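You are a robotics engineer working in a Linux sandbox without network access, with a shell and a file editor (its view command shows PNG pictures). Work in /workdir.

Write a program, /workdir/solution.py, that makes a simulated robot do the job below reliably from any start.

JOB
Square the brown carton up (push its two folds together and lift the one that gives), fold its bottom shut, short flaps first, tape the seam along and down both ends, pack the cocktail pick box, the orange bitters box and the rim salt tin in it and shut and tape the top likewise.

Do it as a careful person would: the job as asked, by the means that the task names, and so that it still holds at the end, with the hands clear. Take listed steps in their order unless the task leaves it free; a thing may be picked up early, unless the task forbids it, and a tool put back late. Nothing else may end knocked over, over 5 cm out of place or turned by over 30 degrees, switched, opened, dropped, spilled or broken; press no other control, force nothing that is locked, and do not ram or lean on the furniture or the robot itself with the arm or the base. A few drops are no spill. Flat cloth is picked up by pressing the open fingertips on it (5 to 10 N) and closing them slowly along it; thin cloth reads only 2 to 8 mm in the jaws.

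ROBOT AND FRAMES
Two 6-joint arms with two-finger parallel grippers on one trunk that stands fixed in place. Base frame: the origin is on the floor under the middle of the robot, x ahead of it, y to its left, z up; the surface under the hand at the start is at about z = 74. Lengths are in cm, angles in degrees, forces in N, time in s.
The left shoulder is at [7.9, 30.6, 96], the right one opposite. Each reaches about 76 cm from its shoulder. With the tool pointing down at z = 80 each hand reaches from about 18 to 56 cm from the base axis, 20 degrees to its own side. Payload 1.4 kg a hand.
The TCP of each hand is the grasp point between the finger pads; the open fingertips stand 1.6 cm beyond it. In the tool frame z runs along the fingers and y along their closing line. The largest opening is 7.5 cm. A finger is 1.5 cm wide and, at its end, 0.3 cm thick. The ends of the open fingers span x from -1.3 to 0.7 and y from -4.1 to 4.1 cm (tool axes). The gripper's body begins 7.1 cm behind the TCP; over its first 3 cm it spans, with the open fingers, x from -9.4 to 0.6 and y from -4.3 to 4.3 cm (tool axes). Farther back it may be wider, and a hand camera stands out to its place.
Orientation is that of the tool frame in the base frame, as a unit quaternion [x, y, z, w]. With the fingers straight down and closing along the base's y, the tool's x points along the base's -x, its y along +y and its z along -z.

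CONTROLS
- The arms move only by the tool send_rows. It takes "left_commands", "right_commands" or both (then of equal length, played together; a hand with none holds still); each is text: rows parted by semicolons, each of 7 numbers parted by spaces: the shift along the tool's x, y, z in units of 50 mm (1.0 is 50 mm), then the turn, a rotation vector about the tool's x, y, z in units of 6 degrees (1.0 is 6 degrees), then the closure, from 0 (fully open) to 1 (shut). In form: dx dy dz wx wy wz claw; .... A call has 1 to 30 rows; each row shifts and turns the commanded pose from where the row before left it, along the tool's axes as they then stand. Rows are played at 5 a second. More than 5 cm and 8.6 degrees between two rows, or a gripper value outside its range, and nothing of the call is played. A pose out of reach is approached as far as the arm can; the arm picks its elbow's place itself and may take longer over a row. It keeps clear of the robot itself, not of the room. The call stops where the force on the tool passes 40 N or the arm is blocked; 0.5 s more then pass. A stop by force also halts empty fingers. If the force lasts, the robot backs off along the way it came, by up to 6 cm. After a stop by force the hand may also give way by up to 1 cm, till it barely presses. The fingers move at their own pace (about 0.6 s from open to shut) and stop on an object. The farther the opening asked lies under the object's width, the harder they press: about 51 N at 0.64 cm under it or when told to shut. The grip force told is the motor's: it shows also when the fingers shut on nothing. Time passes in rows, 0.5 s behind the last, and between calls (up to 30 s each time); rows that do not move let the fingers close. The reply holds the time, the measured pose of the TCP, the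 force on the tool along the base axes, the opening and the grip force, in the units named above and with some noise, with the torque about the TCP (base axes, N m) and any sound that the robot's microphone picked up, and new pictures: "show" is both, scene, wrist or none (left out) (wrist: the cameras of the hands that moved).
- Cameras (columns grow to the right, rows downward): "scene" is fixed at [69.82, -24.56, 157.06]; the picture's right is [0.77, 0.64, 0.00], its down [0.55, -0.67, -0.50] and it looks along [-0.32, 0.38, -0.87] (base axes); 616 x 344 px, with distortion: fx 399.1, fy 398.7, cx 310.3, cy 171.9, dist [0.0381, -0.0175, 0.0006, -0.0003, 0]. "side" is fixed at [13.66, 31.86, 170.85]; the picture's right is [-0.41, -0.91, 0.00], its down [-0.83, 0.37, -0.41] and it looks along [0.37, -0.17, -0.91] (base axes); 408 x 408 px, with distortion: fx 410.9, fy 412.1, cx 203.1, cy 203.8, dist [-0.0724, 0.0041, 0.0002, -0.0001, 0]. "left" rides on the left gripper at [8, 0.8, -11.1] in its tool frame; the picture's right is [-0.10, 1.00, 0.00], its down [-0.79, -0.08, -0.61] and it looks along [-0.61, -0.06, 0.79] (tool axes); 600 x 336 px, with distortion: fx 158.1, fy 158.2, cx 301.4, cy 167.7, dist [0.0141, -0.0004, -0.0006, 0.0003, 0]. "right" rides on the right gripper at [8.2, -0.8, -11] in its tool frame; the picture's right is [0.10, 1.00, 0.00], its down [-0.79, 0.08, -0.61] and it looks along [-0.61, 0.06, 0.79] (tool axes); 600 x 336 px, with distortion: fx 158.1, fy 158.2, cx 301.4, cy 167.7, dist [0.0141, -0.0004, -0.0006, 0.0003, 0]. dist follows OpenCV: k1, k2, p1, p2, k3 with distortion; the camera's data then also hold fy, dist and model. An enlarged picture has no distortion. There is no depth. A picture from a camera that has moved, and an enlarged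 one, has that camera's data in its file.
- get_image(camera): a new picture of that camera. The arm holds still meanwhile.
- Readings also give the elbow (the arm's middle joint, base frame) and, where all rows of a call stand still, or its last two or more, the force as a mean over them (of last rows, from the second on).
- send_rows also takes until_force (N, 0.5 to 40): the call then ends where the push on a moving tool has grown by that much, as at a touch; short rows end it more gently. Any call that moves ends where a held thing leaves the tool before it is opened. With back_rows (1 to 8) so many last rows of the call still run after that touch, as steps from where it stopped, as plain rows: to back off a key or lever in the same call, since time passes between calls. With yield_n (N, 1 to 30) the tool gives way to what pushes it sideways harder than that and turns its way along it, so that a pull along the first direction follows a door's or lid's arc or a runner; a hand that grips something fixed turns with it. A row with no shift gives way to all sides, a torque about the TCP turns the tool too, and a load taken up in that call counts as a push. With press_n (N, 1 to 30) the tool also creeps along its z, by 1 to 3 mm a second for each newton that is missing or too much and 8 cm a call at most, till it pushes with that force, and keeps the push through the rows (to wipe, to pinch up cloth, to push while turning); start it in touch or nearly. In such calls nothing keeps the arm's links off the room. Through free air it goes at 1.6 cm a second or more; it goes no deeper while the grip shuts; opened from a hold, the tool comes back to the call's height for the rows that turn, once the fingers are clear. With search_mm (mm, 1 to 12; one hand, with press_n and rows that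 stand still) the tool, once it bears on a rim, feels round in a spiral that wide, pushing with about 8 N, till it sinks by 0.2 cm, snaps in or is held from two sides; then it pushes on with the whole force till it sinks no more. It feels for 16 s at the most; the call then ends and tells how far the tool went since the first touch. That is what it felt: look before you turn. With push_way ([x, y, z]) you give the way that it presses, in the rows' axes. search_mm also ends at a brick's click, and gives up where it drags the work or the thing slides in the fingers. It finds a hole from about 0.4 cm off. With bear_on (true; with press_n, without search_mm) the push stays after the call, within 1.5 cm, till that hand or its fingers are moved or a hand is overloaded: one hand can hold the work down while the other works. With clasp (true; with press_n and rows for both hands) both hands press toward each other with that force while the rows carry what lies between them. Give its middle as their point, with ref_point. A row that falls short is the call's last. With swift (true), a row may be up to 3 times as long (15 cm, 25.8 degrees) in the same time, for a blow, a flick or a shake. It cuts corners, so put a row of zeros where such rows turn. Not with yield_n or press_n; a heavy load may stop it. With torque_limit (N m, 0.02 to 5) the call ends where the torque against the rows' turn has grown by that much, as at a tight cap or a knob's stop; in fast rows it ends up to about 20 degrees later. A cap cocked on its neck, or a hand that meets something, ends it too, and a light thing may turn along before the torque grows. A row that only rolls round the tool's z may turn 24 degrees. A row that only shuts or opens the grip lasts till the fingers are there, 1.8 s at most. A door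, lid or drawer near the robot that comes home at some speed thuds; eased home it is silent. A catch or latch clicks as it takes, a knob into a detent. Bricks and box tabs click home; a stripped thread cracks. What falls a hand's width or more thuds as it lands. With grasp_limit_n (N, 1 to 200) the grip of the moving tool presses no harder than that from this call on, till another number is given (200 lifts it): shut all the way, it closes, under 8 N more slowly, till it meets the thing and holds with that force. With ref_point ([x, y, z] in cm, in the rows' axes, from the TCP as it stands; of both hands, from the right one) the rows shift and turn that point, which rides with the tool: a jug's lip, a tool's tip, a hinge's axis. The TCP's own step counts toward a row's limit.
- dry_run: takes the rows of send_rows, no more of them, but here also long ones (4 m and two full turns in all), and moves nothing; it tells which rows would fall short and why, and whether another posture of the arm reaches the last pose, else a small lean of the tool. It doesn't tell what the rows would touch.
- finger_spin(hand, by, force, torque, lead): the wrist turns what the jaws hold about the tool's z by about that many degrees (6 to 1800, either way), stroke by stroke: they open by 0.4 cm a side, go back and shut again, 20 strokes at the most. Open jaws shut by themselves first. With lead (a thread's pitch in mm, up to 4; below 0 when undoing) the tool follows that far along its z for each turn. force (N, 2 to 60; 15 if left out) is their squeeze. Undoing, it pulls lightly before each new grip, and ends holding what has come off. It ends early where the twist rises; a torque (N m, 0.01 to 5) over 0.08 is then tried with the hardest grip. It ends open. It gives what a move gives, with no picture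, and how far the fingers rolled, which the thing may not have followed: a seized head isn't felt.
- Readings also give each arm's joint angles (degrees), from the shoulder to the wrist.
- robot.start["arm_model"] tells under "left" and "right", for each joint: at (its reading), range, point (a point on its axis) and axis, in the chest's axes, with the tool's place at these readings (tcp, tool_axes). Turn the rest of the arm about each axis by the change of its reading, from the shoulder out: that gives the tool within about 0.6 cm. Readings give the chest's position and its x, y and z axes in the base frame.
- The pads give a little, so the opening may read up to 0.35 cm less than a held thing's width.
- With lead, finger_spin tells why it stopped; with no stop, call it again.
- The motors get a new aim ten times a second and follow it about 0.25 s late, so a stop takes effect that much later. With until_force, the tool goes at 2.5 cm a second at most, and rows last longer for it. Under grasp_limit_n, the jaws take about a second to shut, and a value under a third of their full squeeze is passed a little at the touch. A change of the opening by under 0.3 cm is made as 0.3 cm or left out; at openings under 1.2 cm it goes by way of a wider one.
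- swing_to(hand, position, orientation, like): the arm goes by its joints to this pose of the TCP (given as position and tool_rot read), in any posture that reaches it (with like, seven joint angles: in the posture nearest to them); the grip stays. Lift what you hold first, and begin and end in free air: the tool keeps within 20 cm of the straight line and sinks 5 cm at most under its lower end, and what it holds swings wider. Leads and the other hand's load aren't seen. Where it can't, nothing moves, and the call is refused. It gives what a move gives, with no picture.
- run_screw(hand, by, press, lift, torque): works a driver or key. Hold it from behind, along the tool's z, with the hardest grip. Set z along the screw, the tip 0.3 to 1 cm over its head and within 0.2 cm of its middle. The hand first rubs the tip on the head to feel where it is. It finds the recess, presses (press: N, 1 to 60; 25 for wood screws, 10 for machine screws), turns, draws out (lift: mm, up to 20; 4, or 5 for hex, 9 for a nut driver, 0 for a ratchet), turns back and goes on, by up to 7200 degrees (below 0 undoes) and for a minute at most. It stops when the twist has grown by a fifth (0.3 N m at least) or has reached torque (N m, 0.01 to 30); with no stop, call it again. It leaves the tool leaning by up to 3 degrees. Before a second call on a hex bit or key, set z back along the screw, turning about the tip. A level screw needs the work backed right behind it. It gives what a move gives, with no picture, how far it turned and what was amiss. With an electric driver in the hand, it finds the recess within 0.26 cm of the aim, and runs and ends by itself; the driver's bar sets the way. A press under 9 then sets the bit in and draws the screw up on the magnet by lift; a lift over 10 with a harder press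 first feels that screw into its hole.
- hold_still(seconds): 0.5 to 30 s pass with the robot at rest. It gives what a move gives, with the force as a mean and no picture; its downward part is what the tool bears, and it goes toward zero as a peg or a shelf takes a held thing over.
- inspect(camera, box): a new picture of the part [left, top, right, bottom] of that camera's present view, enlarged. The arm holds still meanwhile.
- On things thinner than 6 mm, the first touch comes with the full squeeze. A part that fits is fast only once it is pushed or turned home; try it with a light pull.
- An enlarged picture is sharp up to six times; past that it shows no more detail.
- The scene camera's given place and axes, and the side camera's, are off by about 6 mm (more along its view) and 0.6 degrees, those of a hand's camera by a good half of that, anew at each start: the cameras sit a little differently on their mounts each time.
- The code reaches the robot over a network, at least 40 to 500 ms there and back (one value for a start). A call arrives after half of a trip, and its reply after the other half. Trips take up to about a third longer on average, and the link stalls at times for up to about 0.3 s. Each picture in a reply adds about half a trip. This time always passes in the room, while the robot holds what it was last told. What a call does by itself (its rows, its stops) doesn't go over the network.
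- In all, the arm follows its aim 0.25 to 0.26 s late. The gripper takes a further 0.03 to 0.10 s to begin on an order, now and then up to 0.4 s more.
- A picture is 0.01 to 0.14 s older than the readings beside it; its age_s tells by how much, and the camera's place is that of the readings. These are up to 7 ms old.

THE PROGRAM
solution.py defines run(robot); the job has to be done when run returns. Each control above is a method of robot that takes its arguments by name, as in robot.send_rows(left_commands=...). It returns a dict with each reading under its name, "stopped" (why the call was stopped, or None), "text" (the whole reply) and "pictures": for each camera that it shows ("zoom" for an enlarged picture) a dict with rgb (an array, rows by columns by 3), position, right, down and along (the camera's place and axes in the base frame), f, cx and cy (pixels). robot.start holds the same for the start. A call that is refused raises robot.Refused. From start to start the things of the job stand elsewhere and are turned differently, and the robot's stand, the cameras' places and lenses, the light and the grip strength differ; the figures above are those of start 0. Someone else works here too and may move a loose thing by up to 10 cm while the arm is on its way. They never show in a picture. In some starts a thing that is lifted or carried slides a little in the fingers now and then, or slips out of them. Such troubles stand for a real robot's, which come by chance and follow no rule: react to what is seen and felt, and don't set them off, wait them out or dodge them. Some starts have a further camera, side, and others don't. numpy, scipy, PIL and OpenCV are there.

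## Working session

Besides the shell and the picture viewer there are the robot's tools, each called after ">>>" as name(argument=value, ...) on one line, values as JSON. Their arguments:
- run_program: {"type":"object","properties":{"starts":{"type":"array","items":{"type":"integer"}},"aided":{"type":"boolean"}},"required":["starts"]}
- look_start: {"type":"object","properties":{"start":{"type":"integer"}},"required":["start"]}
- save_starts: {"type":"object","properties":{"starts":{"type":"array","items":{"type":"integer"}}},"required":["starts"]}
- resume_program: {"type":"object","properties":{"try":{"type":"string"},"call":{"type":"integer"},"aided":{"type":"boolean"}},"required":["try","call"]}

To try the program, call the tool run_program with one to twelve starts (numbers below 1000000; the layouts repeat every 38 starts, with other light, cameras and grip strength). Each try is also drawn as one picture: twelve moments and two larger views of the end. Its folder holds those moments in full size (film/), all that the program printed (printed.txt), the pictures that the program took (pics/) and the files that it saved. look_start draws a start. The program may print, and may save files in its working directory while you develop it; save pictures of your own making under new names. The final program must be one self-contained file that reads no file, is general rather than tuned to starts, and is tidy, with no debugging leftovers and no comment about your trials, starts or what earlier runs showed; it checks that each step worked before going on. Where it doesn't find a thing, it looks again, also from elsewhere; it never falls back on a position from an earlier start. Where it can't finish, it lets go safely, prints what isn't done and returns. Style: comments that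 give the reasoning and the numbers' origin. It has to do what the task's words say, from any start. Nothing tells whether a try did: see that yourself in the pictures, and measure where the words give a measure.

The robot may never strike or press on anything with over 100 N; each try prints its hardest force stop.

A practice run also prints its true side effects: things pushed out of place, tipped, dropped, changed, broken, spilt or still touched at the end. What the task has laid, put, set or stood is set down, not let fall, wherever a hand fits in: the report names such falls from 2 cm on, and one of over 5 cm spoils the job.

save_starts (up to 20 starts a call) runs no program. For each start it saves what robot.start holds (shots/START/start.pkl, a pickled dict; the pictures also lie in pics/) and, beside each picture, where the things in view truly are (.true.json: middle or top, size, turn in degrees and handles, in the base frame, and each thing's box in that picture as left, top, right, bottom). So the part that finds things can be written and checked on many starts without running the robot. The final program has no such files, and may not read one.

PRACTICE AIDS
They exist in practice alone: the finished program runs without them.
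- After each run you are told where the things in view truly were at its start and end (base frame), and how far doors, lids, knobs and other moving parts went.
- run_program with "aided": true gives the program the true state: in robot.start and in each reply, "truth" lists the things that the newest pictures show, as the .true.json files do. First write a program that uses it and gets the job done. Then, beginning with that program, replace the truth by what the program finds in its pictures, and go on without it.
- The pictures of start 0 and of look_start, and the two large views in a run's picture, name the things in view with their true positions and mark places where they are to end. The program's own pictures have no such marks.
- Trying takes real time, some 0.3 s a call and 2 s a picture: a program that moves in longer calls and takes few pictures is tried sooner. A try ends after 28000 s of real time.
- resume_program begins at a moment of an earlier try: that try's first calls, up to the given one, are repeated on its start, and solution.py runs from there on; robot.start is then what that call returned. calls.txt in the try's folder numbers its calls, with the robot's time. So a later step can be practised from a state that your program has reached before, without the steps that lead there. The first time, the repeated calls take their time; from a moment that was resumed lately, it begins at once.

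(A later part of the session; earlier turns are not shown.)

```bash
cd /workdir; cat src/j_square.py src/z_job.py; cat dev/F; cat dev/hook.py dev/full.py dev/one.py
```

```text
# ---------------------------------------------------------------- squaring up
# These strokes are laid out on the table under the carton's lower long wall, with y along the
# flat carton. Its left fold lies on the table; the right one stands 0.6 cm off it, and gives.

RIGHT_CREASE = vec(0, -10.5, THICK)
BLUNT, STOP = 48, 135  # from which opening on a fold is too blunt to wedge in open jaws, and how far the carton opens
FEELING, SETTING, RELEASE = 1, 7, 4  # the step that feels the table, the steps that set the tips in the folds, and those of letting go
TIP_CORNERS = np.array([(x, y, 0) for x in (-.6, .6) for y in (-.3, .3)])
SIDE = {LEFT: 1, RIGHT: -1}
LEADING = {hand: TIP + (.6, -.3 * SIDE[hand], 0) for hand in HANDS}


def in_the_fold(hand, y, z, yaw, pitch, lean, roll=0):
    """The tool with a corner of its tip in the middle of a fold."""
    side = SIDE[hand]
    return shift(0, y, z) @ ry(pitch) @ rz(side * yaw) @ rx(-side * lean) @ DOWN @ rz(-side * roll) @ pose(-LEADING[hand])


def folds_at(opening):
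    """Where the folds are, as (y, z). Past square, the carton rocks up on its right crease."""
    left = RIGHT_CREASE + at(rx(max(opening - 90, 0)), 21 * EY)
    right = RIGHT_CREASE + at(rx(-min(opening, 90)), -15 * EY)
    return left[1:], right[1:]


def pointed_turns(hand):
    """The turns in which one corner of the tip leads, and the others leave room for the groove of the fold as it turns."""
    turns = np.array(choices(range(-30, 61, 15), range(-75, 31, 15), (28, 36, 45, 55), range(-30, 61, 15)))
    _, y, z = at(in_the_fold(hand, 0, 0, *turns), TIP + TIP_CORNERS).T
    behind, ridges = SIDE[hand] * y, at(in_the_fold(hand, 0, 0, *turns), RIDGES)
    pointed = (np.sort(behind, 0)[1] > .15) & (angle(SIDE[hand] * ridges[..., 1], ridges[..., 2]).min(1) > 16)
    return turns[:, pointed & (z.min(0) > -.4) & ((z + {LEFT: 1.2, RIGHT: .7}[hand] * behind).min(0) > -.01)]


def forked_turns():
    """The turns in which the right hand's open fingers are one above the other, the upper one a little ahead."""
    turns = np.array(choices((-15, 10, 30, 50), range(-45, 16, 15), (48, 58, 68), (-25, 0, 25, 50)))
    x, y, z = in_the_fold(RIGHT, 0, 0, *turns)[:, :3, 1].T
    return turns[:, (np.abs(x) < .45) & (np.abs(angle(y, z) - 28) < 12)]


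def stages(start):
    return [opening for opening in (10, 20, 35, 50, 70, 90, 105, 120, STOP) if opening > start + 3]


@functools.cache
def squeeze(hand, start, higher):
    """Push on the folds, lift the right one, and follow the folds as they near each other.

    The flat walls are only 0.3 cm out of line, so it gives only to a hard push just between its two
    layers. The right tip is set so much higher than its fold should be. Once that has given, it is lifted ahead
    of its arc, so that the carton hangs between the tips and both push straight into their grooves.
    Heights up to 0 count from touching the table. A blunt right fold is taken by the open jaws.
    The creases spring back by a third, so the carton is pressed to its stop.
    """
    forked, openings = start >= BLUNT, SETTING * [start] + stages(start) + [120, 105, 90, 90]
    lefts, rights = np.array([folds_at(opening) for opening in openings]).transpose(1, 0, 2)
    pushes = np.interp(openings, (10, 20, 35, 120, STOP), (np.interp(start, (3, 8), (24, 13)), 10, 6, 5, 10))
    pushes[:SETTING - 1], pushes[-RELEASE:] = (0, 0, 0, 0, 0, 1), 0
    lefts[-1], rights[-1] = (13.5, 3), (-14, 17.5)
    lefts[:SETTING] = [(11.7, 3), (11.7, -1.1), (11.7, .9), (11.1, .9)] + 3 * [(11, 0)]
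    if forked:
        rights += [(np.interp(opening, (50, 70, 90), (1.8, .9, .3)), -.6) for opening in openings]
        rights[:5] += np.outer((5, 5, 5, 3, 1.5), (-cos(start / 2), sin(start / 2)))
    else:
        rights[:, 1] += np.interp(openings, (start + 8, start + 18, 70, 90), (0, 1, 1.2, 0))
        rights[:SETTING] = [(-26.7, 3), (-26.7, -1.1)] + [rights[0] + (y, higher) for y in (-1.2, -.8, -.5, 1, .5)]
    turns = forked_turns() if forked and hand == RIGHT else pointed_turns(hand)
    floor = -at(in_the_fold(hand, 0, 0, *turns), TIP + TIP_CORNERS)[..., 2].min(1)
    table, tools, scenes, forces = pose(ahead_of_middle(start)) @ inv(LYING), [], [], []
    for opening, push, *tips in zip(openings, pushes, lefts, rights):
        mine, other = tips[::SIDE[hand]]
        z = mine[1] + floor if mine[1] <= 0 else np.maximum(mine[1], floor + .15)  # a tip that is pushed along the table jams
        tools.append(table @ in_the_fold(hand, mine[0], z, *turns))
        rocked = pose(RIGHT_CREASE) @ rx(max(opening - 90, 0)) @ pose(-RIGHT_CREASE)
        scenes.append(moved(table @ rocked @ LYING @ pose(-ahead_of_middle(opening)), carton_model(opening)))
        bearing = .2 * (mine[1] <= 0) * EZ  # on the table, lest the tip ride up
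        forces.append(push * (vec(0, *unit(other - mine)) - bearing) @ LYING[:3, :3])
    return Stroke(table_of(tools), scenes, 2.6 * (forked and hand == RIGHT), forces, LEADING[hand], 4 + 2 * forked,
                  turns[1] / 300 - turns[3] / 300 - np.abs(turns[2] - 45) / 100)


def feel_table(bench, plans):
    """Correct the plans by the height at which their fingertips seem to be when they touch the table."""
    probes = aloft = [copy.copy(plan) for plan in plans]
    for rise in [1.7] + 7 * [-.21]:
        for probe in aloft:
            probe.frames = shift(0, 0, rise) @ probe.frames
        if aloft:
            bench.play(probes, [FEELING], speed=4)
        aloft = [probe for probe in aloft if bench.rig.force(probe.hand)[2] < 7]  # the joints' friction shows as up to 4 N
    for plan in plans:
        error = lowest(bench.rig.tool(plan.hand), TIP + TIP_CORNERS) + bench.rig.force(plan.hand)[2] / 200 - TABLE  # the links give
        note('felt', plan.hand, error, bench.rig.reply[plan.hand + '_ft_force'])
        if abs(error) > .9:
            raise Blocked("a fingertip does not meet the table where it should")
        plan.frames = shift(0, 0, error) @ plan.frames


@functools.cache
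def drag(hand, opening):
    """The pads at the fingers' ends press the carton flat, and take it along."""
    turn, clear = any_way([13]), 3.5 + 15 * sin(opening)
    way, x, y = choices(range(len(turn)), (-9, -4, 0, 4, 9), (6, 13))
    heights = np.array([clear] + 8 * [.9] + [clear])
    return Stroke(table_of([inv(LYING) @ tips_at(x, SIDE[hand] * y, z, turn[way.astype(int)]) for z in heights]),
                  len(heights) * [carton_model(2)], forces=np.outer(-7 * (heights < 2), LYING[2, :3]), liking=(y - np.abs(x)) / 60)


def gape(bench):
    """The carton's opening, for planning. It comes pressed flat to 2 degrees."""
    return 2 if bench.folds["opening"] < 3 else min(bench.folds["opening"], 90)


def squeezing(bench, frame, higher=0.):
    merit, plans = both_plans(bench, [squeeze(hand, gape(bench), higher) for hand in HANDS], frame)
    room = min(carton_room(bench, opened(bench, frame, opening), carton_model(opening)) for opening in (45, 90))
    return min(merit, room / 1.5), plans


def dragging(bench, start, goal):
    way = between(start, goal, 7)
    if carton_room(bench, way).min() < min(.8, carton_room(bench, start) - .1):
        return -1, ()
    return both_plans(bench, [drag(hand, gape(bench)) for hand in HANDS], np.concatenate([[start, start], way, [goal]]))


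def nudge_gift_board(bench):
    """Press on the board between the goods, and slide it 4 cm along the table's edge, away from the carton."""
    t, riders, along = bench.poses[GIFT_BOARD], (GIFT_BOARD, *GOODS), bench.off_table[0][1][:3, 1]
    model = [part for name in riders for part in moved(inv(t) @ bench.poses[name], MODELS[name])]
    x, y, yaw, pitch = choices((-3, 0, 3), range(-8, 9), range(0, 360, 30), (-18, -10, 10, 18))
    ways, heights = vec(0, 0, 1, 2, 3, 4, 4, 4), vec(6, 0, 0, 0, 0, 0, 0, 6)
    stroke = Stroke(table_of([tips_at(x, y, BOARD / 2 + z, rz(yaw) @ ry(pitch) @ DOWN) for z in heights]), len(ways) * [model],
                    WIDE, np.outer((0, 12, 12, 12, 12, 12, 2, 0), -EZ), liking=-np.hypot(x, y) / 30)
    frames = pose(np.outer(ways, along) * np.sign(along @ (place(t) - place(bench.poses[CARTON])))) @ t
    merit, plans = best_plan(bench, nearer_hand(t), stroke, frames, riders)
    note('nudge', merit)
    if not plans:
        raise Trouble("there is no room for squaring the carton up")
    bench.ready(*plans)
    bench.play(plans, STEPS[:2], speed=4)
    bench.homes[GIFT_BOARD] = t
    with bench.attempt(plans):
        bench.follow(plans, STEPS[2:-2])
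        bench.play(plans, STEPS[-2:])
    bench.draw_back()
    found = find(model, pictures(bench), place(frames[3]), 4, [heading(t)], bench.solids(*riders))[0]
    note('board', place(found) - place(t), terr(GIFT_BOARD, found))
    for name in riders:
        bench.poses[name] = found @ inv(t) @ bench.poses[name]


def slide_clear(bench):
    """Slide the carton to where both hands can get at its folds, if they cannot here."""
    for _ in range(4):
        frame = bench.poses[CARTON]
        if (merit := squeezing(bench, frame)[0]) > FAIR:
            return
        judges = [lambda goal: squeezing(bench, goal)[0], lambda goal: dragging(bench, frame, goal)[0] + .2]
        goal, better = best_spot(bench, judges, np.arange(-50, 51, 10), .85)
        note('slide', merit, better, place(frame), goal is not None and (place(goal), wrap(heading(goal, 1) - heading(frame, 1))))
        if max(merit, better) < .3 and GIFT_BOARD not in bench.homes:
            nudge_gift_board(bench)
            continue
        if goal is None or better < merit + .15:
            return
        plans = begin(bench, lambda start: dragging(bench, start, goal), "slide it")
        with bench.attempt(plans):
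            bench.play(plans, STEPS[:2], speed=4)
            bench.follow(plans, STEPS[2:-1])
            bench.play(plans, STEPS[-2:])
        set_carton(bench, plans[0].frames[-1])
        look(bench, skew=bench.folds["opening"] / 2, alternatives=[dict(frame=frame)])


def has_opened(bench, opening):
    """Tell whether the carton is seen to be about that far open between the tips."""
    def model(x):
        return moved(opened(bench, bench.poses[CARTON], opening + x[6]) @ nudge(x), carton_model(opening + x[6]))

    x, share, _ = fit(model, (1, 2, 2, 5, 4, 4, 8), pictures(bench), bench.solids(CARTON), (2.5, 1.5, .8, .4, .3))
    note('opened', opening, share, x, ctruth())
    return share > .4 and norm(x[3:] - (0, 0, 0, 5)) < 10  # the tips press it 5 degrees beyond their aim


def open_out(bench, higher, seconds):
    """One try at squeezing the lying carton open. If it rises as one plate or a tip slips off, it is lowered again."""
    halts = [(step, opening) for step, opening in enumerate(stages(gape(bench)), SETTING) if opening in (35, 70, STOP)]
    plans = begin(bench, lambda frame: squeezing(bench, frame, higher), "square it up", skew=.01)
    with bench.attempt(plans):
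        feel_table(bench, [plan for plan in plans if not plan.stroke.widths.any()])
        for (done, _), (step, opening) in itertools.pairwise([(FEELING, 0)] + halts):
            bench.play(plans, STEPS[done + 1:step + 1], speed=4.5)
            if opening < STOP and not has_opened(bench, opening):
                bench.play(plans, [*range(step, FEELING, -1), 0], speed=4)
                break
        else:
            bench.rig.robot.hold_still(seconds=seconds)  # the creases set with time
            note(ctruth())
            bench.play(plans, STEPS[-RELEASE:], speed=7)
    look(bench, skew=10, alternatives=shears(bench))


def square_up(bench):
    seconds = 3
    for higher in (.15, .3, 0, .15, -.15, .45, 0, -.3):
        if bench.folds["opening"] < 50:
            slide_clear(bench)
        open_out(bench, higher, seconds)
        if bench.folds["opening"] > 80:
            return
        if bench.folds["opening"] > 65:
            seconds = min(3 * seconds, 30)
    raise Trouble("the carton does not open")


# ---------------------------------------------------------------- the job

JOB = [("find the things", survey),
       ("square the carton up", square_up),
       ("fold its bottom shut", fold_shut),
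       ("tape the bottom", tape_seam),
       ("turn it over", turn_over),
       *[(f"pack the {name}", functools.partial(put_in, name=name)) for name in GOODS],
       ("fold its top shut", fold_shut),
       ("tape the top", tape_seam),
       ("put the tape gun back", put_gun_back)]


def persist(bench, step):
    """Do a step, taking stock after each mishap. Returns the last mishap if it cannot be done."""
    mishap = None
    for _ in range(6):
        try:
            if mishap and step is not survey:
                empty_hands(bench)
                bench.draw_back()
                look(bench)
            step(bench)
            return None
        except (Trouble, bench.rig.robot.Refused) as reason:
            note('MISHAP', repr(reason), where())
            mishap = reason
    return mishap


def run(robot):
    bench = Bench(Rig(robot))
    for done, (_, step) in enumerate(JOB):
        if mishap := persist(bench, step):
            with contextlib.suppress(Trouble, robot.Refused):
                empty_hands(bench)
            print(f"Stopped: {mishap}. Not done: " + "; ".join(what for what, _ in JOB[done:]))
            break
    if CARTON in bench.poses:
        bench.draw_back()
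#!/bin/bash
# log + pictures of the last run
cd /workdir/dev; ./L; if [ -z "$1" ]; then python3 -c "
import cv2,os
d='/workdir/runs/'+sorted(os.listdir('/workdir/runs'))[-1]
cv2.imwrite('/workdir/view/p.png',cv2.imread(d+'/film.png')[:600])"; else python3 pics.py last "$@"; fi


# ================= dev hook
import pickle, base64, traceback, time as _time, sys as _sys, io as _io
np.set_printoptions(precision=1, suppress=True, linewidth=2200)
_LOG = []
class Spy:
    def __init__(s, robot, n=0):
        s.r, s.n, s.start, s.Refused, s.truth, s.now, s.calls = robot, n, robot.start, robot.Refused, {}, {}, []
        s.take(robot.start)
    def take(s, r):
        s.now = {t['name']: t for t in r.get('truth', [])}; s.truth.update(s.now)
    def __getattr__(s, k):
        f = getattr(s.r, k)
        def g(**kw):
            s.n += 1
            r = f(**kw); s.take(r)
            s.calls.append((s.n, k, {a: b for a, b in r.items() if a not in ('pictures', 'text')}))
            if r.get('heard'): note('   heard', r['heard'])
            return r
        return g
def note(*a):
    _LOG.append('%d ' % SPY.n + ' '.join('%.2f' % x if isinstance(x, float) else str(x) for x in a))
    if isinstance(SPY, Spy): open('log.txt', 'a').write(_LOG[-1] + '\n')
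def ctruth():
    T = SPY.now
    a = lambda k: '%d' % round(T['brown carton ' + k]['now']) if 'brown carton ' + k in T else '-'
    c = T.get('brown carton', {})
    return ' '.join(str(x) for x in ['|C', *c.get('centre', []), 'y', c.get('yaw'), 't', c.get('tilt'), 'W', a('left wall'), 'b', *[a(k + ' bottom flap') for k in ('left', 'right', 'front', 'back')], 't', *[a(k + ' top flap') for k in ('left', 'right', 'front', 'back')]])
class _P(pickle.Pickler):
    def persistent_id(s, o):
        if isinstance(o, Spy): return 'SPY'
        if isinstance(o, type) and globals().get(o.__name__) is o and o.__module__ == __name__: return o.__name__
class _U(pickle.Unpickler):
    def persistent_load(s, k): return globals()[k]
def dumps(o):
    b = _io.BytesIO(); _P(b).dump(o); return b.getvalue()
def loads(b): return _U(_io.BytesIO(b)).load()
def checkpoint(bench, name):
    note('== checkpoint', name); open(f'cp_{name}_{SPY.n}.pkl', 'wb').write(dumps(bench))
def zoom(bench, cam, P, half):
    v = bench.rig.view(cam); u, w = v.project(np.array(P, float)); r = half * v.focus[0] / norm(P - place(v.eye)); H, W = v.rgb.shape[:2]
    SPY.inspect(camera=cam, box=[int(max(u - r, 0)), int(max(w - r, 0)), int(min(u + r, W)), int(min(w + r, H))])
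VIEWS = []
_view = Rig.view
def view_(s, *a, **k):
    v = _view(s, *a, **k); np.save('v%d.npy' % len(VIEWS), cv2.imencode('.png', np.uint8(v.rgb.clip(0, 255)))[1]); v.call = SPY.n; v.truth = dict(SPY.now); w = View.__new__(View); w.__dict__.update(v.__dict__, rgb=None, chroma=None); VIEWS.append(w); return v
Rig.view = view_
def run(robot):
    global SPY
    SPY = Spy(robot, CALL)
    try:
        if STATE:
            bench = loads(base64.b64decode(STATE))
            for o, k, v in ((bench, 'held', {}), (bench, 'packed', {}), (bench, 'homes', {}), (bench.rig, 'borne', {h: [] for h in HANDS})): o.__dict__.setdefault(k, v)
        else:
            bench = Bench(Rig(SPY))
        main(bench)
    except Exception:
        note('FAIL', ' < '.join('%s:%d' % (f.name, f.lineno) for f in traceback.extract_tb(_sys.exc_info()[2])[:0:-1]), repr(_sys.exc_info()[1]))
    finally:
        for i, v in enumerate(VIEWS): v.rgb = np.load('v%d.npy' % i); __import__('os').remove('v%d.npy' % i)
        open('views.pkl', 'wb').write(dumps(VIEWS)); open('end.pkl', 'wb').write(dumps(bench))
        open('log.txt', 'w').write('\n'.join(_LOG) + '\n'); pickle.dump((SPY.calls, SPY.truth), open('calls.pkl', 'wb'))
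def cerr(frame, opening):
    T = SPY.now; W = np.array([place(frame @ wall_frame(i, opening)) for i in range(4)]); out = []
    for k in ('brown carton', 'brown carton back wall', 'brown carton left wall', 'brown carton right wall'):
        if k in T: d = W - T[k]['centre']; out.append(d[norm(d).argmin()])
    return 'err %s %.1f ' % (np.mean(out, 0), norm(np.array(out)).max()) + ctruth() if out else ''
def trace(bench, plans, a, b, every=1, frame=None, speed=5):
    for i in range(a, b, every):
        j = min(i + every, b); bench.play(plans, STEPS[i:j], speed)
        R = (bench.poses[CARTON] if frame is None else frame)[:3, :3]
        note(j - 1, *[(at(bench.rig.tool(p.hand), p.stroke.touch) - at(p.frames[j - 1] @ p.tools[j - 1], p.stroke.touch)) @ R for p in plans], ctruth())
def terr(name, t):
    T = SPY.now.get('red tape gun' if name == TAPE_GUN else name) or SPY.now.get(name)
    return 'err %s %.1f' % (place(t) - T['centre'], wrap(2 * (heading(t) - T.get('yaw', 0))) / 2) if T else ''
_position = position
def position(bench, planning):
    open(f'cp_at{SPY.n}_{SPY.n}.pkl', 'wb').write(dumps(bench)); return _position(bench, planning)
def fine(bench, plans, a, n, frame=None):
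    """from step a-1 to a in n parts"""
    K = bench.poses[CARTON]
    for s in np.linspace(0, 1, n + 1)[1:]:
        mix = lambda t: t[a - 1] * (1 - s) + t[a] * s
        bench.rig.move({p.hand: [mix(bench.postures(p))] for p in plans}, 5, {p.hand: [(p.stroke.touch, p.frames[a][:3, :3] @ mix(p.stroke.forces))] for p in plans}, {p.hand: mix(p.stroke.widths) for p in plans})
        note(*[at(inv(K) @ bench.rig.tool(p.hand), p.stroke.touch) for p in plans], ctruth())
def where():
    return ' < '.join('%s:%d' % (f.name, f.lineno) for f in traceback.extract_tb(_sys.exc_info()[2])[:0:-1])
def job(bench, a=0, b=99):
    rig = bench.rig; t0 = _time.time()
    if FROM:
        rig.reply = SPY.start; a = bench.__dict__.get('stage', a)
    for i, (what, step) in list(enumerate(JOB))[a:b]:
        bench.stage = i; open(f'cp_s{i}_{SPY.n}.pkl', 'wb').write(dumps(bench)); note(f'== s{i}', what, '%.0fs' % (_time.time() - t0), 'cpu %.0f' % _time.process_time())
        if mishap := persist(bench, step):
            note('GAVE UP', what, mishap); break
    else: note('DONE %.0fs' % (_time.time() - t0))
    bench.draw_back()
    for c in bench.rig.seats: zoom(bench, c, place(bench.poses[CARTON]), 17)
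def main(bench): job(bench)
def main(bench): job(bench, b=bench.stage + 1)
```

```bash
cd /workdir; cat src/i_carton.py
```

```text
# ---------------------------------------------------------------- keeping track of the carton

def set_carton(bench, frame=None, **folds):
    """Note where the carton is and how it is folded (the arguments of carton_model)."""
    bench.folds.update(folds)
    bench.models[CARTON] = carton_model(**bench.folds)
    if frame is not None:
        bench.poses[CARTON] = frame


def turn_frame(bench, turn):
    """Count the carton's walls from its other side, if the turn is 180 degrees."""
    set_carton(bench, bench.poses[CARTON] @ rz(turn), upper=np.roll(bench.folds["upper"], turn // 90))


def pictures(bench):
    return [bench.rig.view(camera) for camera in (*bench.rig.seats, *HANDS)]


def look(bench, flaps=(), skew=1., alternatives=()):
    """Find the carton anew, with the angles of these upper flaps; skew is the doubt about its squareness.

    The alternatives are other ways in which it may stand or be folded. A flap seen against the
    carton has no outline, so an alternative has to match clearly better than what is expected.
    """
    views, others, results = pictures(bench), bench.solids(CARTON), []
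    spread = [2, 2, 8, skew] + [10 if i in flaps else .01 for i in range(4)]

    def try_out(frame, opening, upper, lower, doubt=.05):
        x, share, count = fit(lambda x: moved(slid(frame, x), carton_model(opening + x[3], upper + x[4:], lower)),
                              spread, views, others)
        results.append((share * (count > 40) - doubt, slid(frame, x), dict(opening=opening + x[3], upper=upper + x[4:], lower=lower)))

    states = [{"frame": bench.poses[CARTON], **bench.folds, **change} for change in (dict(doubt=0), *alternatives)]
    for state in states:
        try_out(**state)
    sheared = [] if braced(bench) or upright(bench) else [states[0] | way | dict(doubt=.05) for way in shears(bench)]
    toppled = [states[0] | dict(frame=resting(bench, bench.poses[CARTON] @ turned(turn)), doubt=.12) for turn in quarter_turns(bench)]
    for group in (states, sheared, toppled):
        if max(map(first, results)) > .62:
            break
        for state in group:
            level = pose(r=state["frame"][:3, :3])
            model = moved(level, carton_model(state["opening"], state["upper"], state["lower"]))
            for guess in guesses(model, views, place(state["frame"]), 22, range(-88, 89, 8), others):
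                try_out(**state | dict(frame=guess @ level))
    if flaps:  # every fold gets its turn in the place that was found
        found = max(results, key=first)[1]
        for state in states:
            try_out(**state | dict(frame=found))
    share, frame, folds = max(results, key=first)
    note('look', vec(*map(first, results)) * 10, (place(frame) - place(bench.poses[CARTON]))[:2], folds['opening'], folds['upper'][list(flaps)], cerr(frame, folds['opening']))
    if share < .35:
        raise Trouble("the carton does not look as it should")
    set_carton(bench, frame, **folds)
    return views


def lowest(frames, points):
    return at(frames, points)[..., 2].min(-1)


def resting(bench, frame):
    return shift(0, 0, TABLE - lowest(frame, edge_points(bench.models[CARTON]))) @ frame


def quarter_turns(bench):
    """The rotation vectors, in the carton's frame, that lay it on each of its upright faces."""
    up, inward = bench.poses[CARTON][2, :3], [EZ, -EZ] + [wall_frame(i, bench.folds["opening"])[:3, 0] for i in range(4)]
    return [unit(np.cross(way, up)) * np.degrees(np.arccos(way @ up)) for way in inward if abs(way @ up) < .5]


def opened(bench, frame, opening):
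    """The lying carton's frame once it has opened that far, with its lower wall where it is."""
    return frame @ pose(ahead_of_middle(bench.folds["opening"]) - ahead_of_middle(opening))


def shears(bench):
    return [dict(frame=opened(bench, bench.poses[CARTON], opening), opening=opening) for opening in (88, 75, 101, 60, 42, 24, 7)]


def upright(bench):
    return bench.poses[CARTON][2, 2] > .5


def braced(bench):
    """Until flaps are folded in, a few newtons shear the carton."""
    return max(*bench.folds["upper"], *bench.folds["lower"]) > 60


def spots(bench, frame, turns):
    """Places where the carton, level as in this frame and turned by the turns, stands free; roomy and near ones first."""
    for room, turns in ((2, turns), (1, turns), (1, turns[1:] - np.diff(turns) / 2)):
        x, y, turn = choices(np.arange(20, 63, 1.5 * room), np.arange(-45, 46, 1.5 * room), turns)
        frames = shift(x, y, frame[2, 3]) @ rz(turn) @ pose(r=frame[:3, :3])
        frames = frames[np.argsort(norm(place(frames) - place(frame)) + np.abs(wrap(turn)) / 8)]
        for some in np.array_split(frames, len(frames) // 1000):
            some = some[steady(bench, some)]
            yield from some[carton_room(bench, some) > room]


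def steady(bench, frames):
    return gaps(at(frames, edge_points(bench.models[CARTON][:4])[::4]), bench.off_table).min(-1) > 0


def carton_room(bench, frames, model=None):
    return gaps(at(frames, edge_points(model or bench.models[CARTON])[::5]), bench.solids(CARTON) + bench.walls + TRUNK).min(-1)


def best_of(candidates, judges, good=.85):
    """The candidate whose worst merit is highest, and that merit. The longer the search, the less counts as good."""
    best, judges = (None, ENOUGH), list(judges)
    for tried, candidate in enumerate(candidates):
        worst = 1
        for judge in judges:
            worst = min(worst, judge(candidate))
            if worst <= best[1]:
                judges.insert(0, judges.pop(judges.index(judge)))  # it is likely to turn down the next one too
                break
        else:
            best = candidate, worst
        if best[1] >= max(good - tried / 4000, ENOUGH + .1):
            break
    return best


def best_plan(bench, hand, stroke, frames, things=(CARTON,)):
    """The merit of the hand's best plan, and that plan in a list."""
    plans = bench.plans(hand, stroke, frames, things)[:1]
    return plans[0].merit if plans else -1, plans


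def both_plans(bench, strokes, frames, things=(CARTON,), most=60):
    """The merit of the best plans for the left and the right hand's stroke, and those plans."""
    right = bench.plans(RIGHT, strokes[1], frames, things, most)
    return best_pair(right and bench.plans(LEFT, strokes[0], frames, things, most), right)


def begin(bench, planner, what, **doubts):
    """Bring the hands to the carton, and see that it has stayed put meanwhile. Returns their plans."""
    for _ in range(3):
        frame = bench.poses[CARTON]
        merit, plans = planner(frame)
        if not plans:
            raise Trouble(f"the hands cannot get at the carton to {what}")
        note(what, merit, [plan.hand for plan in plans])
        bench.ready(*plans)
        look(bench, **doubts)
        change = bench.poses[CARTON] @ inv(frame)
        if max(norm(place(change @ t) - place(t)) for _, t in moved(frame, bench.models[CARTON])) < 1.2:
            for plan in plans:
                plan.frames = change @ plan.frames
            return plans
        bench.back_out([plan.hand for plan in plans])
    raise Trouble("the carton does not stay put")


# ---------------------------------------------------------------- carrying the carton

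CARRYING = np.array([0, 1] + 11 * [2] + [1, 0])  # step by step: clear of the carton, at it, holding it
LANDINGS = np.array([(1, 1, 4), (1, -1, -4), (-1, 1, -4), (-1, -1, 4)], float)  # how far it may land off its aim, and how turned


def tips_at(x, y, z, turn):
    """The tool, turned so, with the fingertips at that point."""
    return shift(x, y, z) @ turn @ pose(-TIP)


@functools.cache
def gripping_turns():
    """The turns in which shut fingers hold on a wall whose normal is x, and how they are liked.

    The pads grip it head on, and the fingers' backs at a flat angle. In between, the smooth nails slide on it.
    Always a single corner touches, about which the carton can swing.
    """
    around, slant, toward = np.hstack([choices(range(0, 360, 30), [13], [toward for toward in range(0, 360, 30) if toward % 90]),
                                       choices(range(0, 360, 12), (48, 55, 62), (65, 115, 245, 295))])
    return rx(around) @ ry(slant - 90) @ rz(toward) @ DOWN, (slant < 45) / 15 - np.abs(slant - 55) / 1000


def pinch(bench, wall, point, scenes, swinging):
    """Press a wall, level with the point. From about 15 N on, the tips dig into the card and the wrists give way sideways."""
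    (turns, liking), frame = gripping_turns(), wall_frame(wall, bench.folds["opening"])
    if swinging and braced(bench):  # the shut end weighs too little to swing it against the pads or the fingers' ridges
        turns, liking = turns[smooth := (turns[:, 0, 0] > 0) & (turns[:, 0, 2] < .8)], liking[smooth]
    across = unit(place(frame))
    touch = place(frame) + point - across * (point @ frame[:3, 0]) / (across @ frame[:3, 0])
    force = (7 if braced(bench) else 4.5) + 1.2 * len(bench.packed)
    tools = [pose(touch, frame[:3, :3]) @ tips_at(-gap, 0, 0, turns) for gap in (2.5, .35, .35)]
    return Stroke(table_of(tools)[:, CARRYING], scenes, forces=np.outer(CARRYING == 2, -force * across), liking=liking)


def carrier(bench, turn=np.zeros(3)):
    """The planner for carrying the carton between both hands from one frame to another.

    It is pinched toward the side that is to be on top, so that its own weight swings it by the
    turn. Friction stops the swing short; so the carton lands as if it rolled over an edge.
    """
    model, points = bench.models[CARTON], edge_points(bench.models[CARTON])
    before, after, beyond_ = (bench.poses[CARTON] @ turned(np.outer((0, 1, 1.07 if braced(bench) else 1.03), turn)))[:, 2, :3]
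    point = beyond_ * (4.8, 7.5, 3.3)
    swings = pose(point) @ turned(-np.outer(np.interp(range(len(CARRYING)), (3, 9), (1, 0)), turn)) @ pose(-point)
    walls = [wall for wall in range(4) if np.abs([before, after] @ wall_frame(wall, bench.folds["opening"])[:3, 0]).max() < .5]
    pinches = {wall: pinch(bench, wall, point, [moved(swing, model) for swing in swings], turn.any()) for wall in walls}

    def plan(start, goal):
        held, back = start @ inv(swings[0]), start[:3, :3] @ after * (1, 1, 0)
        way = np.concatenate([[held], between(held, pose(3.5 * back) @ goal, 7)])
        for height in (1.5, 7):
            lifted = shift(0, 0, np.maximum.accumulate(TABLE + height - lowest(way @ swings[3:-4], points))) @ way
            if carton_room(bench, lifted @ swings[3:-4]).min() > min(1, carton_room(bench, start) - .1):
                landing = pose(2.5 * back + 1.5 * EZ) @ goal
                frames = np.concatenate([3 * [held], lifted, [landing], 3 * [shift(0, 0, -.15) @ goal]])
                return max([both_plans(bench, (pinches[wall], pinches[(wall + 2) % 4]), frames) for wall in walls], key=liked)
        return -1, ()
    return plan


def ease(bench, plans):
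    """Pushing along their fingers, the hands are so stiff that a few millimetres too many double the pinch."""
    wanted = norm(plans[0].forces()[2])
    felt = -np.mean([bench.rig.force(plan.hand) @ unit(plan.forces()[2]) for plan in plans]) - 3  # less the joints' friction
    for plan in plans:
        plan.extra_force = plan.forces() * min(1 - felt / wanted, 0)


def carry(bench, planner):
    plans = begin(bench, planner, "carry it")
    with bench.attempt(plans):
        bench.play(plans, STEPS[:3], speed=3)
        ease(bench, plans)
        note(ctruth())
        bench.play(plans, STEPS[3:-3], speed=7)
        note(ctruth())
        bench.play(plans, STEPS[-3:-2], speed=4)
        bench.play(plans, STEPS[-2:], speed=4)
    left_behind = [dict(frame=bench.poses[CARTON])] if braced(bench) or upright(bench) else shears(bench)
    set_carton(bench, resting(bench, plans[0].frames[-1]))
    look(bench, skew=5, alternatives=left_behind)
    if not same_way_up(bench.poses[CARTON], plans[0].frames[-1]):
        bench.snagged(plans)


def same_way_up(a, b):
    return norm(a[2, :3] - b[2, :3]) < .1


def next_stop(bench, carrying, goal):
    """Where the wrists cannot turn the carton as far as the goal in one go, it is set down on the way."""
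    frame = bench.poses[CARTON]
    legs = [lambda stop: carrying(frame, stop)[0], lambda stop: carrying(stop, goal)[0]]
    if legs[0](goal) > .3:
        return goal
    stops = list(itertools.islice(spots(bench, between(frame, goal, 2)[0], np.arange(-40, 41, 5)), 1500))
    stop, _ = best_of(stops, legs, .6)
    return best_of(stops, legs[:1], FAIR)[0] if stop is None else stop


def best_spot(bench, judges, turns, good):
    """The place for the carton that the judges like best, and its merit. A tight one is sought ever more finely."""
    goal, merit = best_of(spots(bench, bench.poses[CARTON], turns), judges, good)
    for step in (1, .7, .4):
        if goal is not None and merit < good:
            near = np.array([slid(goal, step * vec(*x)) for x in itertools.product((0, -1, 1), (0, -1, 1), (0, -4, 4))])
            goal, merit = best_of(near[steady(bench, near) & (carton_room(bench, near) > 1)], judges, good)
    return goal, merit


def forgiving(planner, goal):
    """The planner's merit at the goal, made less if it does not last where a carton that is aimed there may land."""
    if (merit := planner(goal)[0]) < .3:
        return merit
    return min(merit, .3 + .7 * np.mean([merit] + [max(planner(slid(goal, miss))[0], 0) for miss in LANDINGS]))


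def supposing(bench, poses):
    """The bench as it would be with some things in other poses."""
    trial = copy.copy(bench)
    trial.poses = bench.poses | poses
    return trial


def working_place(bench, planning):
    """Where the carton had best be for the step whose planner is planning(bench): where it is, if that will do."""
    frame, planner, carrying = bench.poses[CARTON], planning(bench), carrier(bench)
    if (merit := planner(frame)[0]) > FAIR:
        return frame
    judges = [functools.partial(forgiving, planner), lambda goal: carrying(goal, goal)[0] + .2]
    goal, better = best_spot(bench, judges, np.arange(-90, 91, 10), .7)
    note('position', merit, better, goal is not None and (place(goal)[:2], round(heading(goal, 1)), round(heading(frame, 1))))
    return frame if goal is None or better < merit + .1 else goal


def position(bench, planning):
    """Carry the carton to its working place. Returns the step's planner."""
    goal = None
    for _ in range(7):
        frame, carrying = bench.poses[CARTON], carrier(bench)
        if goal is None or not same_way_up(goal, frame):  # it may have fallen over on the way
            goal = working_place(bench, planning)
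        if goal is frame or (stop := next_stop(bench, carrying, goal)) is None:
            break
        carry(bench, lambda start: carrying(start, stop))
        goal = None if stop is goal else goal
    return planning(bench)


def tipping(bench):
    """The planner for a quarter turn that raises the end which is to be shut; about the carton's length, if that does it."""
    frame = bench.poses[CARTON]
    turns = [turn for turn in quarter_turns(bench) if (frame @ turned(turn) - frame)[2, 2] > .5]
    carriers = [(turned(turn), carrier(bench, turn)) for turn in [turn for turn in turns if abs(turn[1]) > 45] or turns]

    def plan(start):
        goals = [(carrying, resting(bench, start @ turn)) for turn, carrying in carriers]
        return max([carrying(start, goal) for carrying, goal in goals if steady(bench, goal) and carton_room(bench, goal) > 1],
                   key=liked, default=(-1, ()))
    return plan


def stand_up(bench):
    for _ in range(6):
        if upright(bench):
            return
        carry(bench, position(bench, tipping))
    raise Trouble("the carton does not stand up")
```

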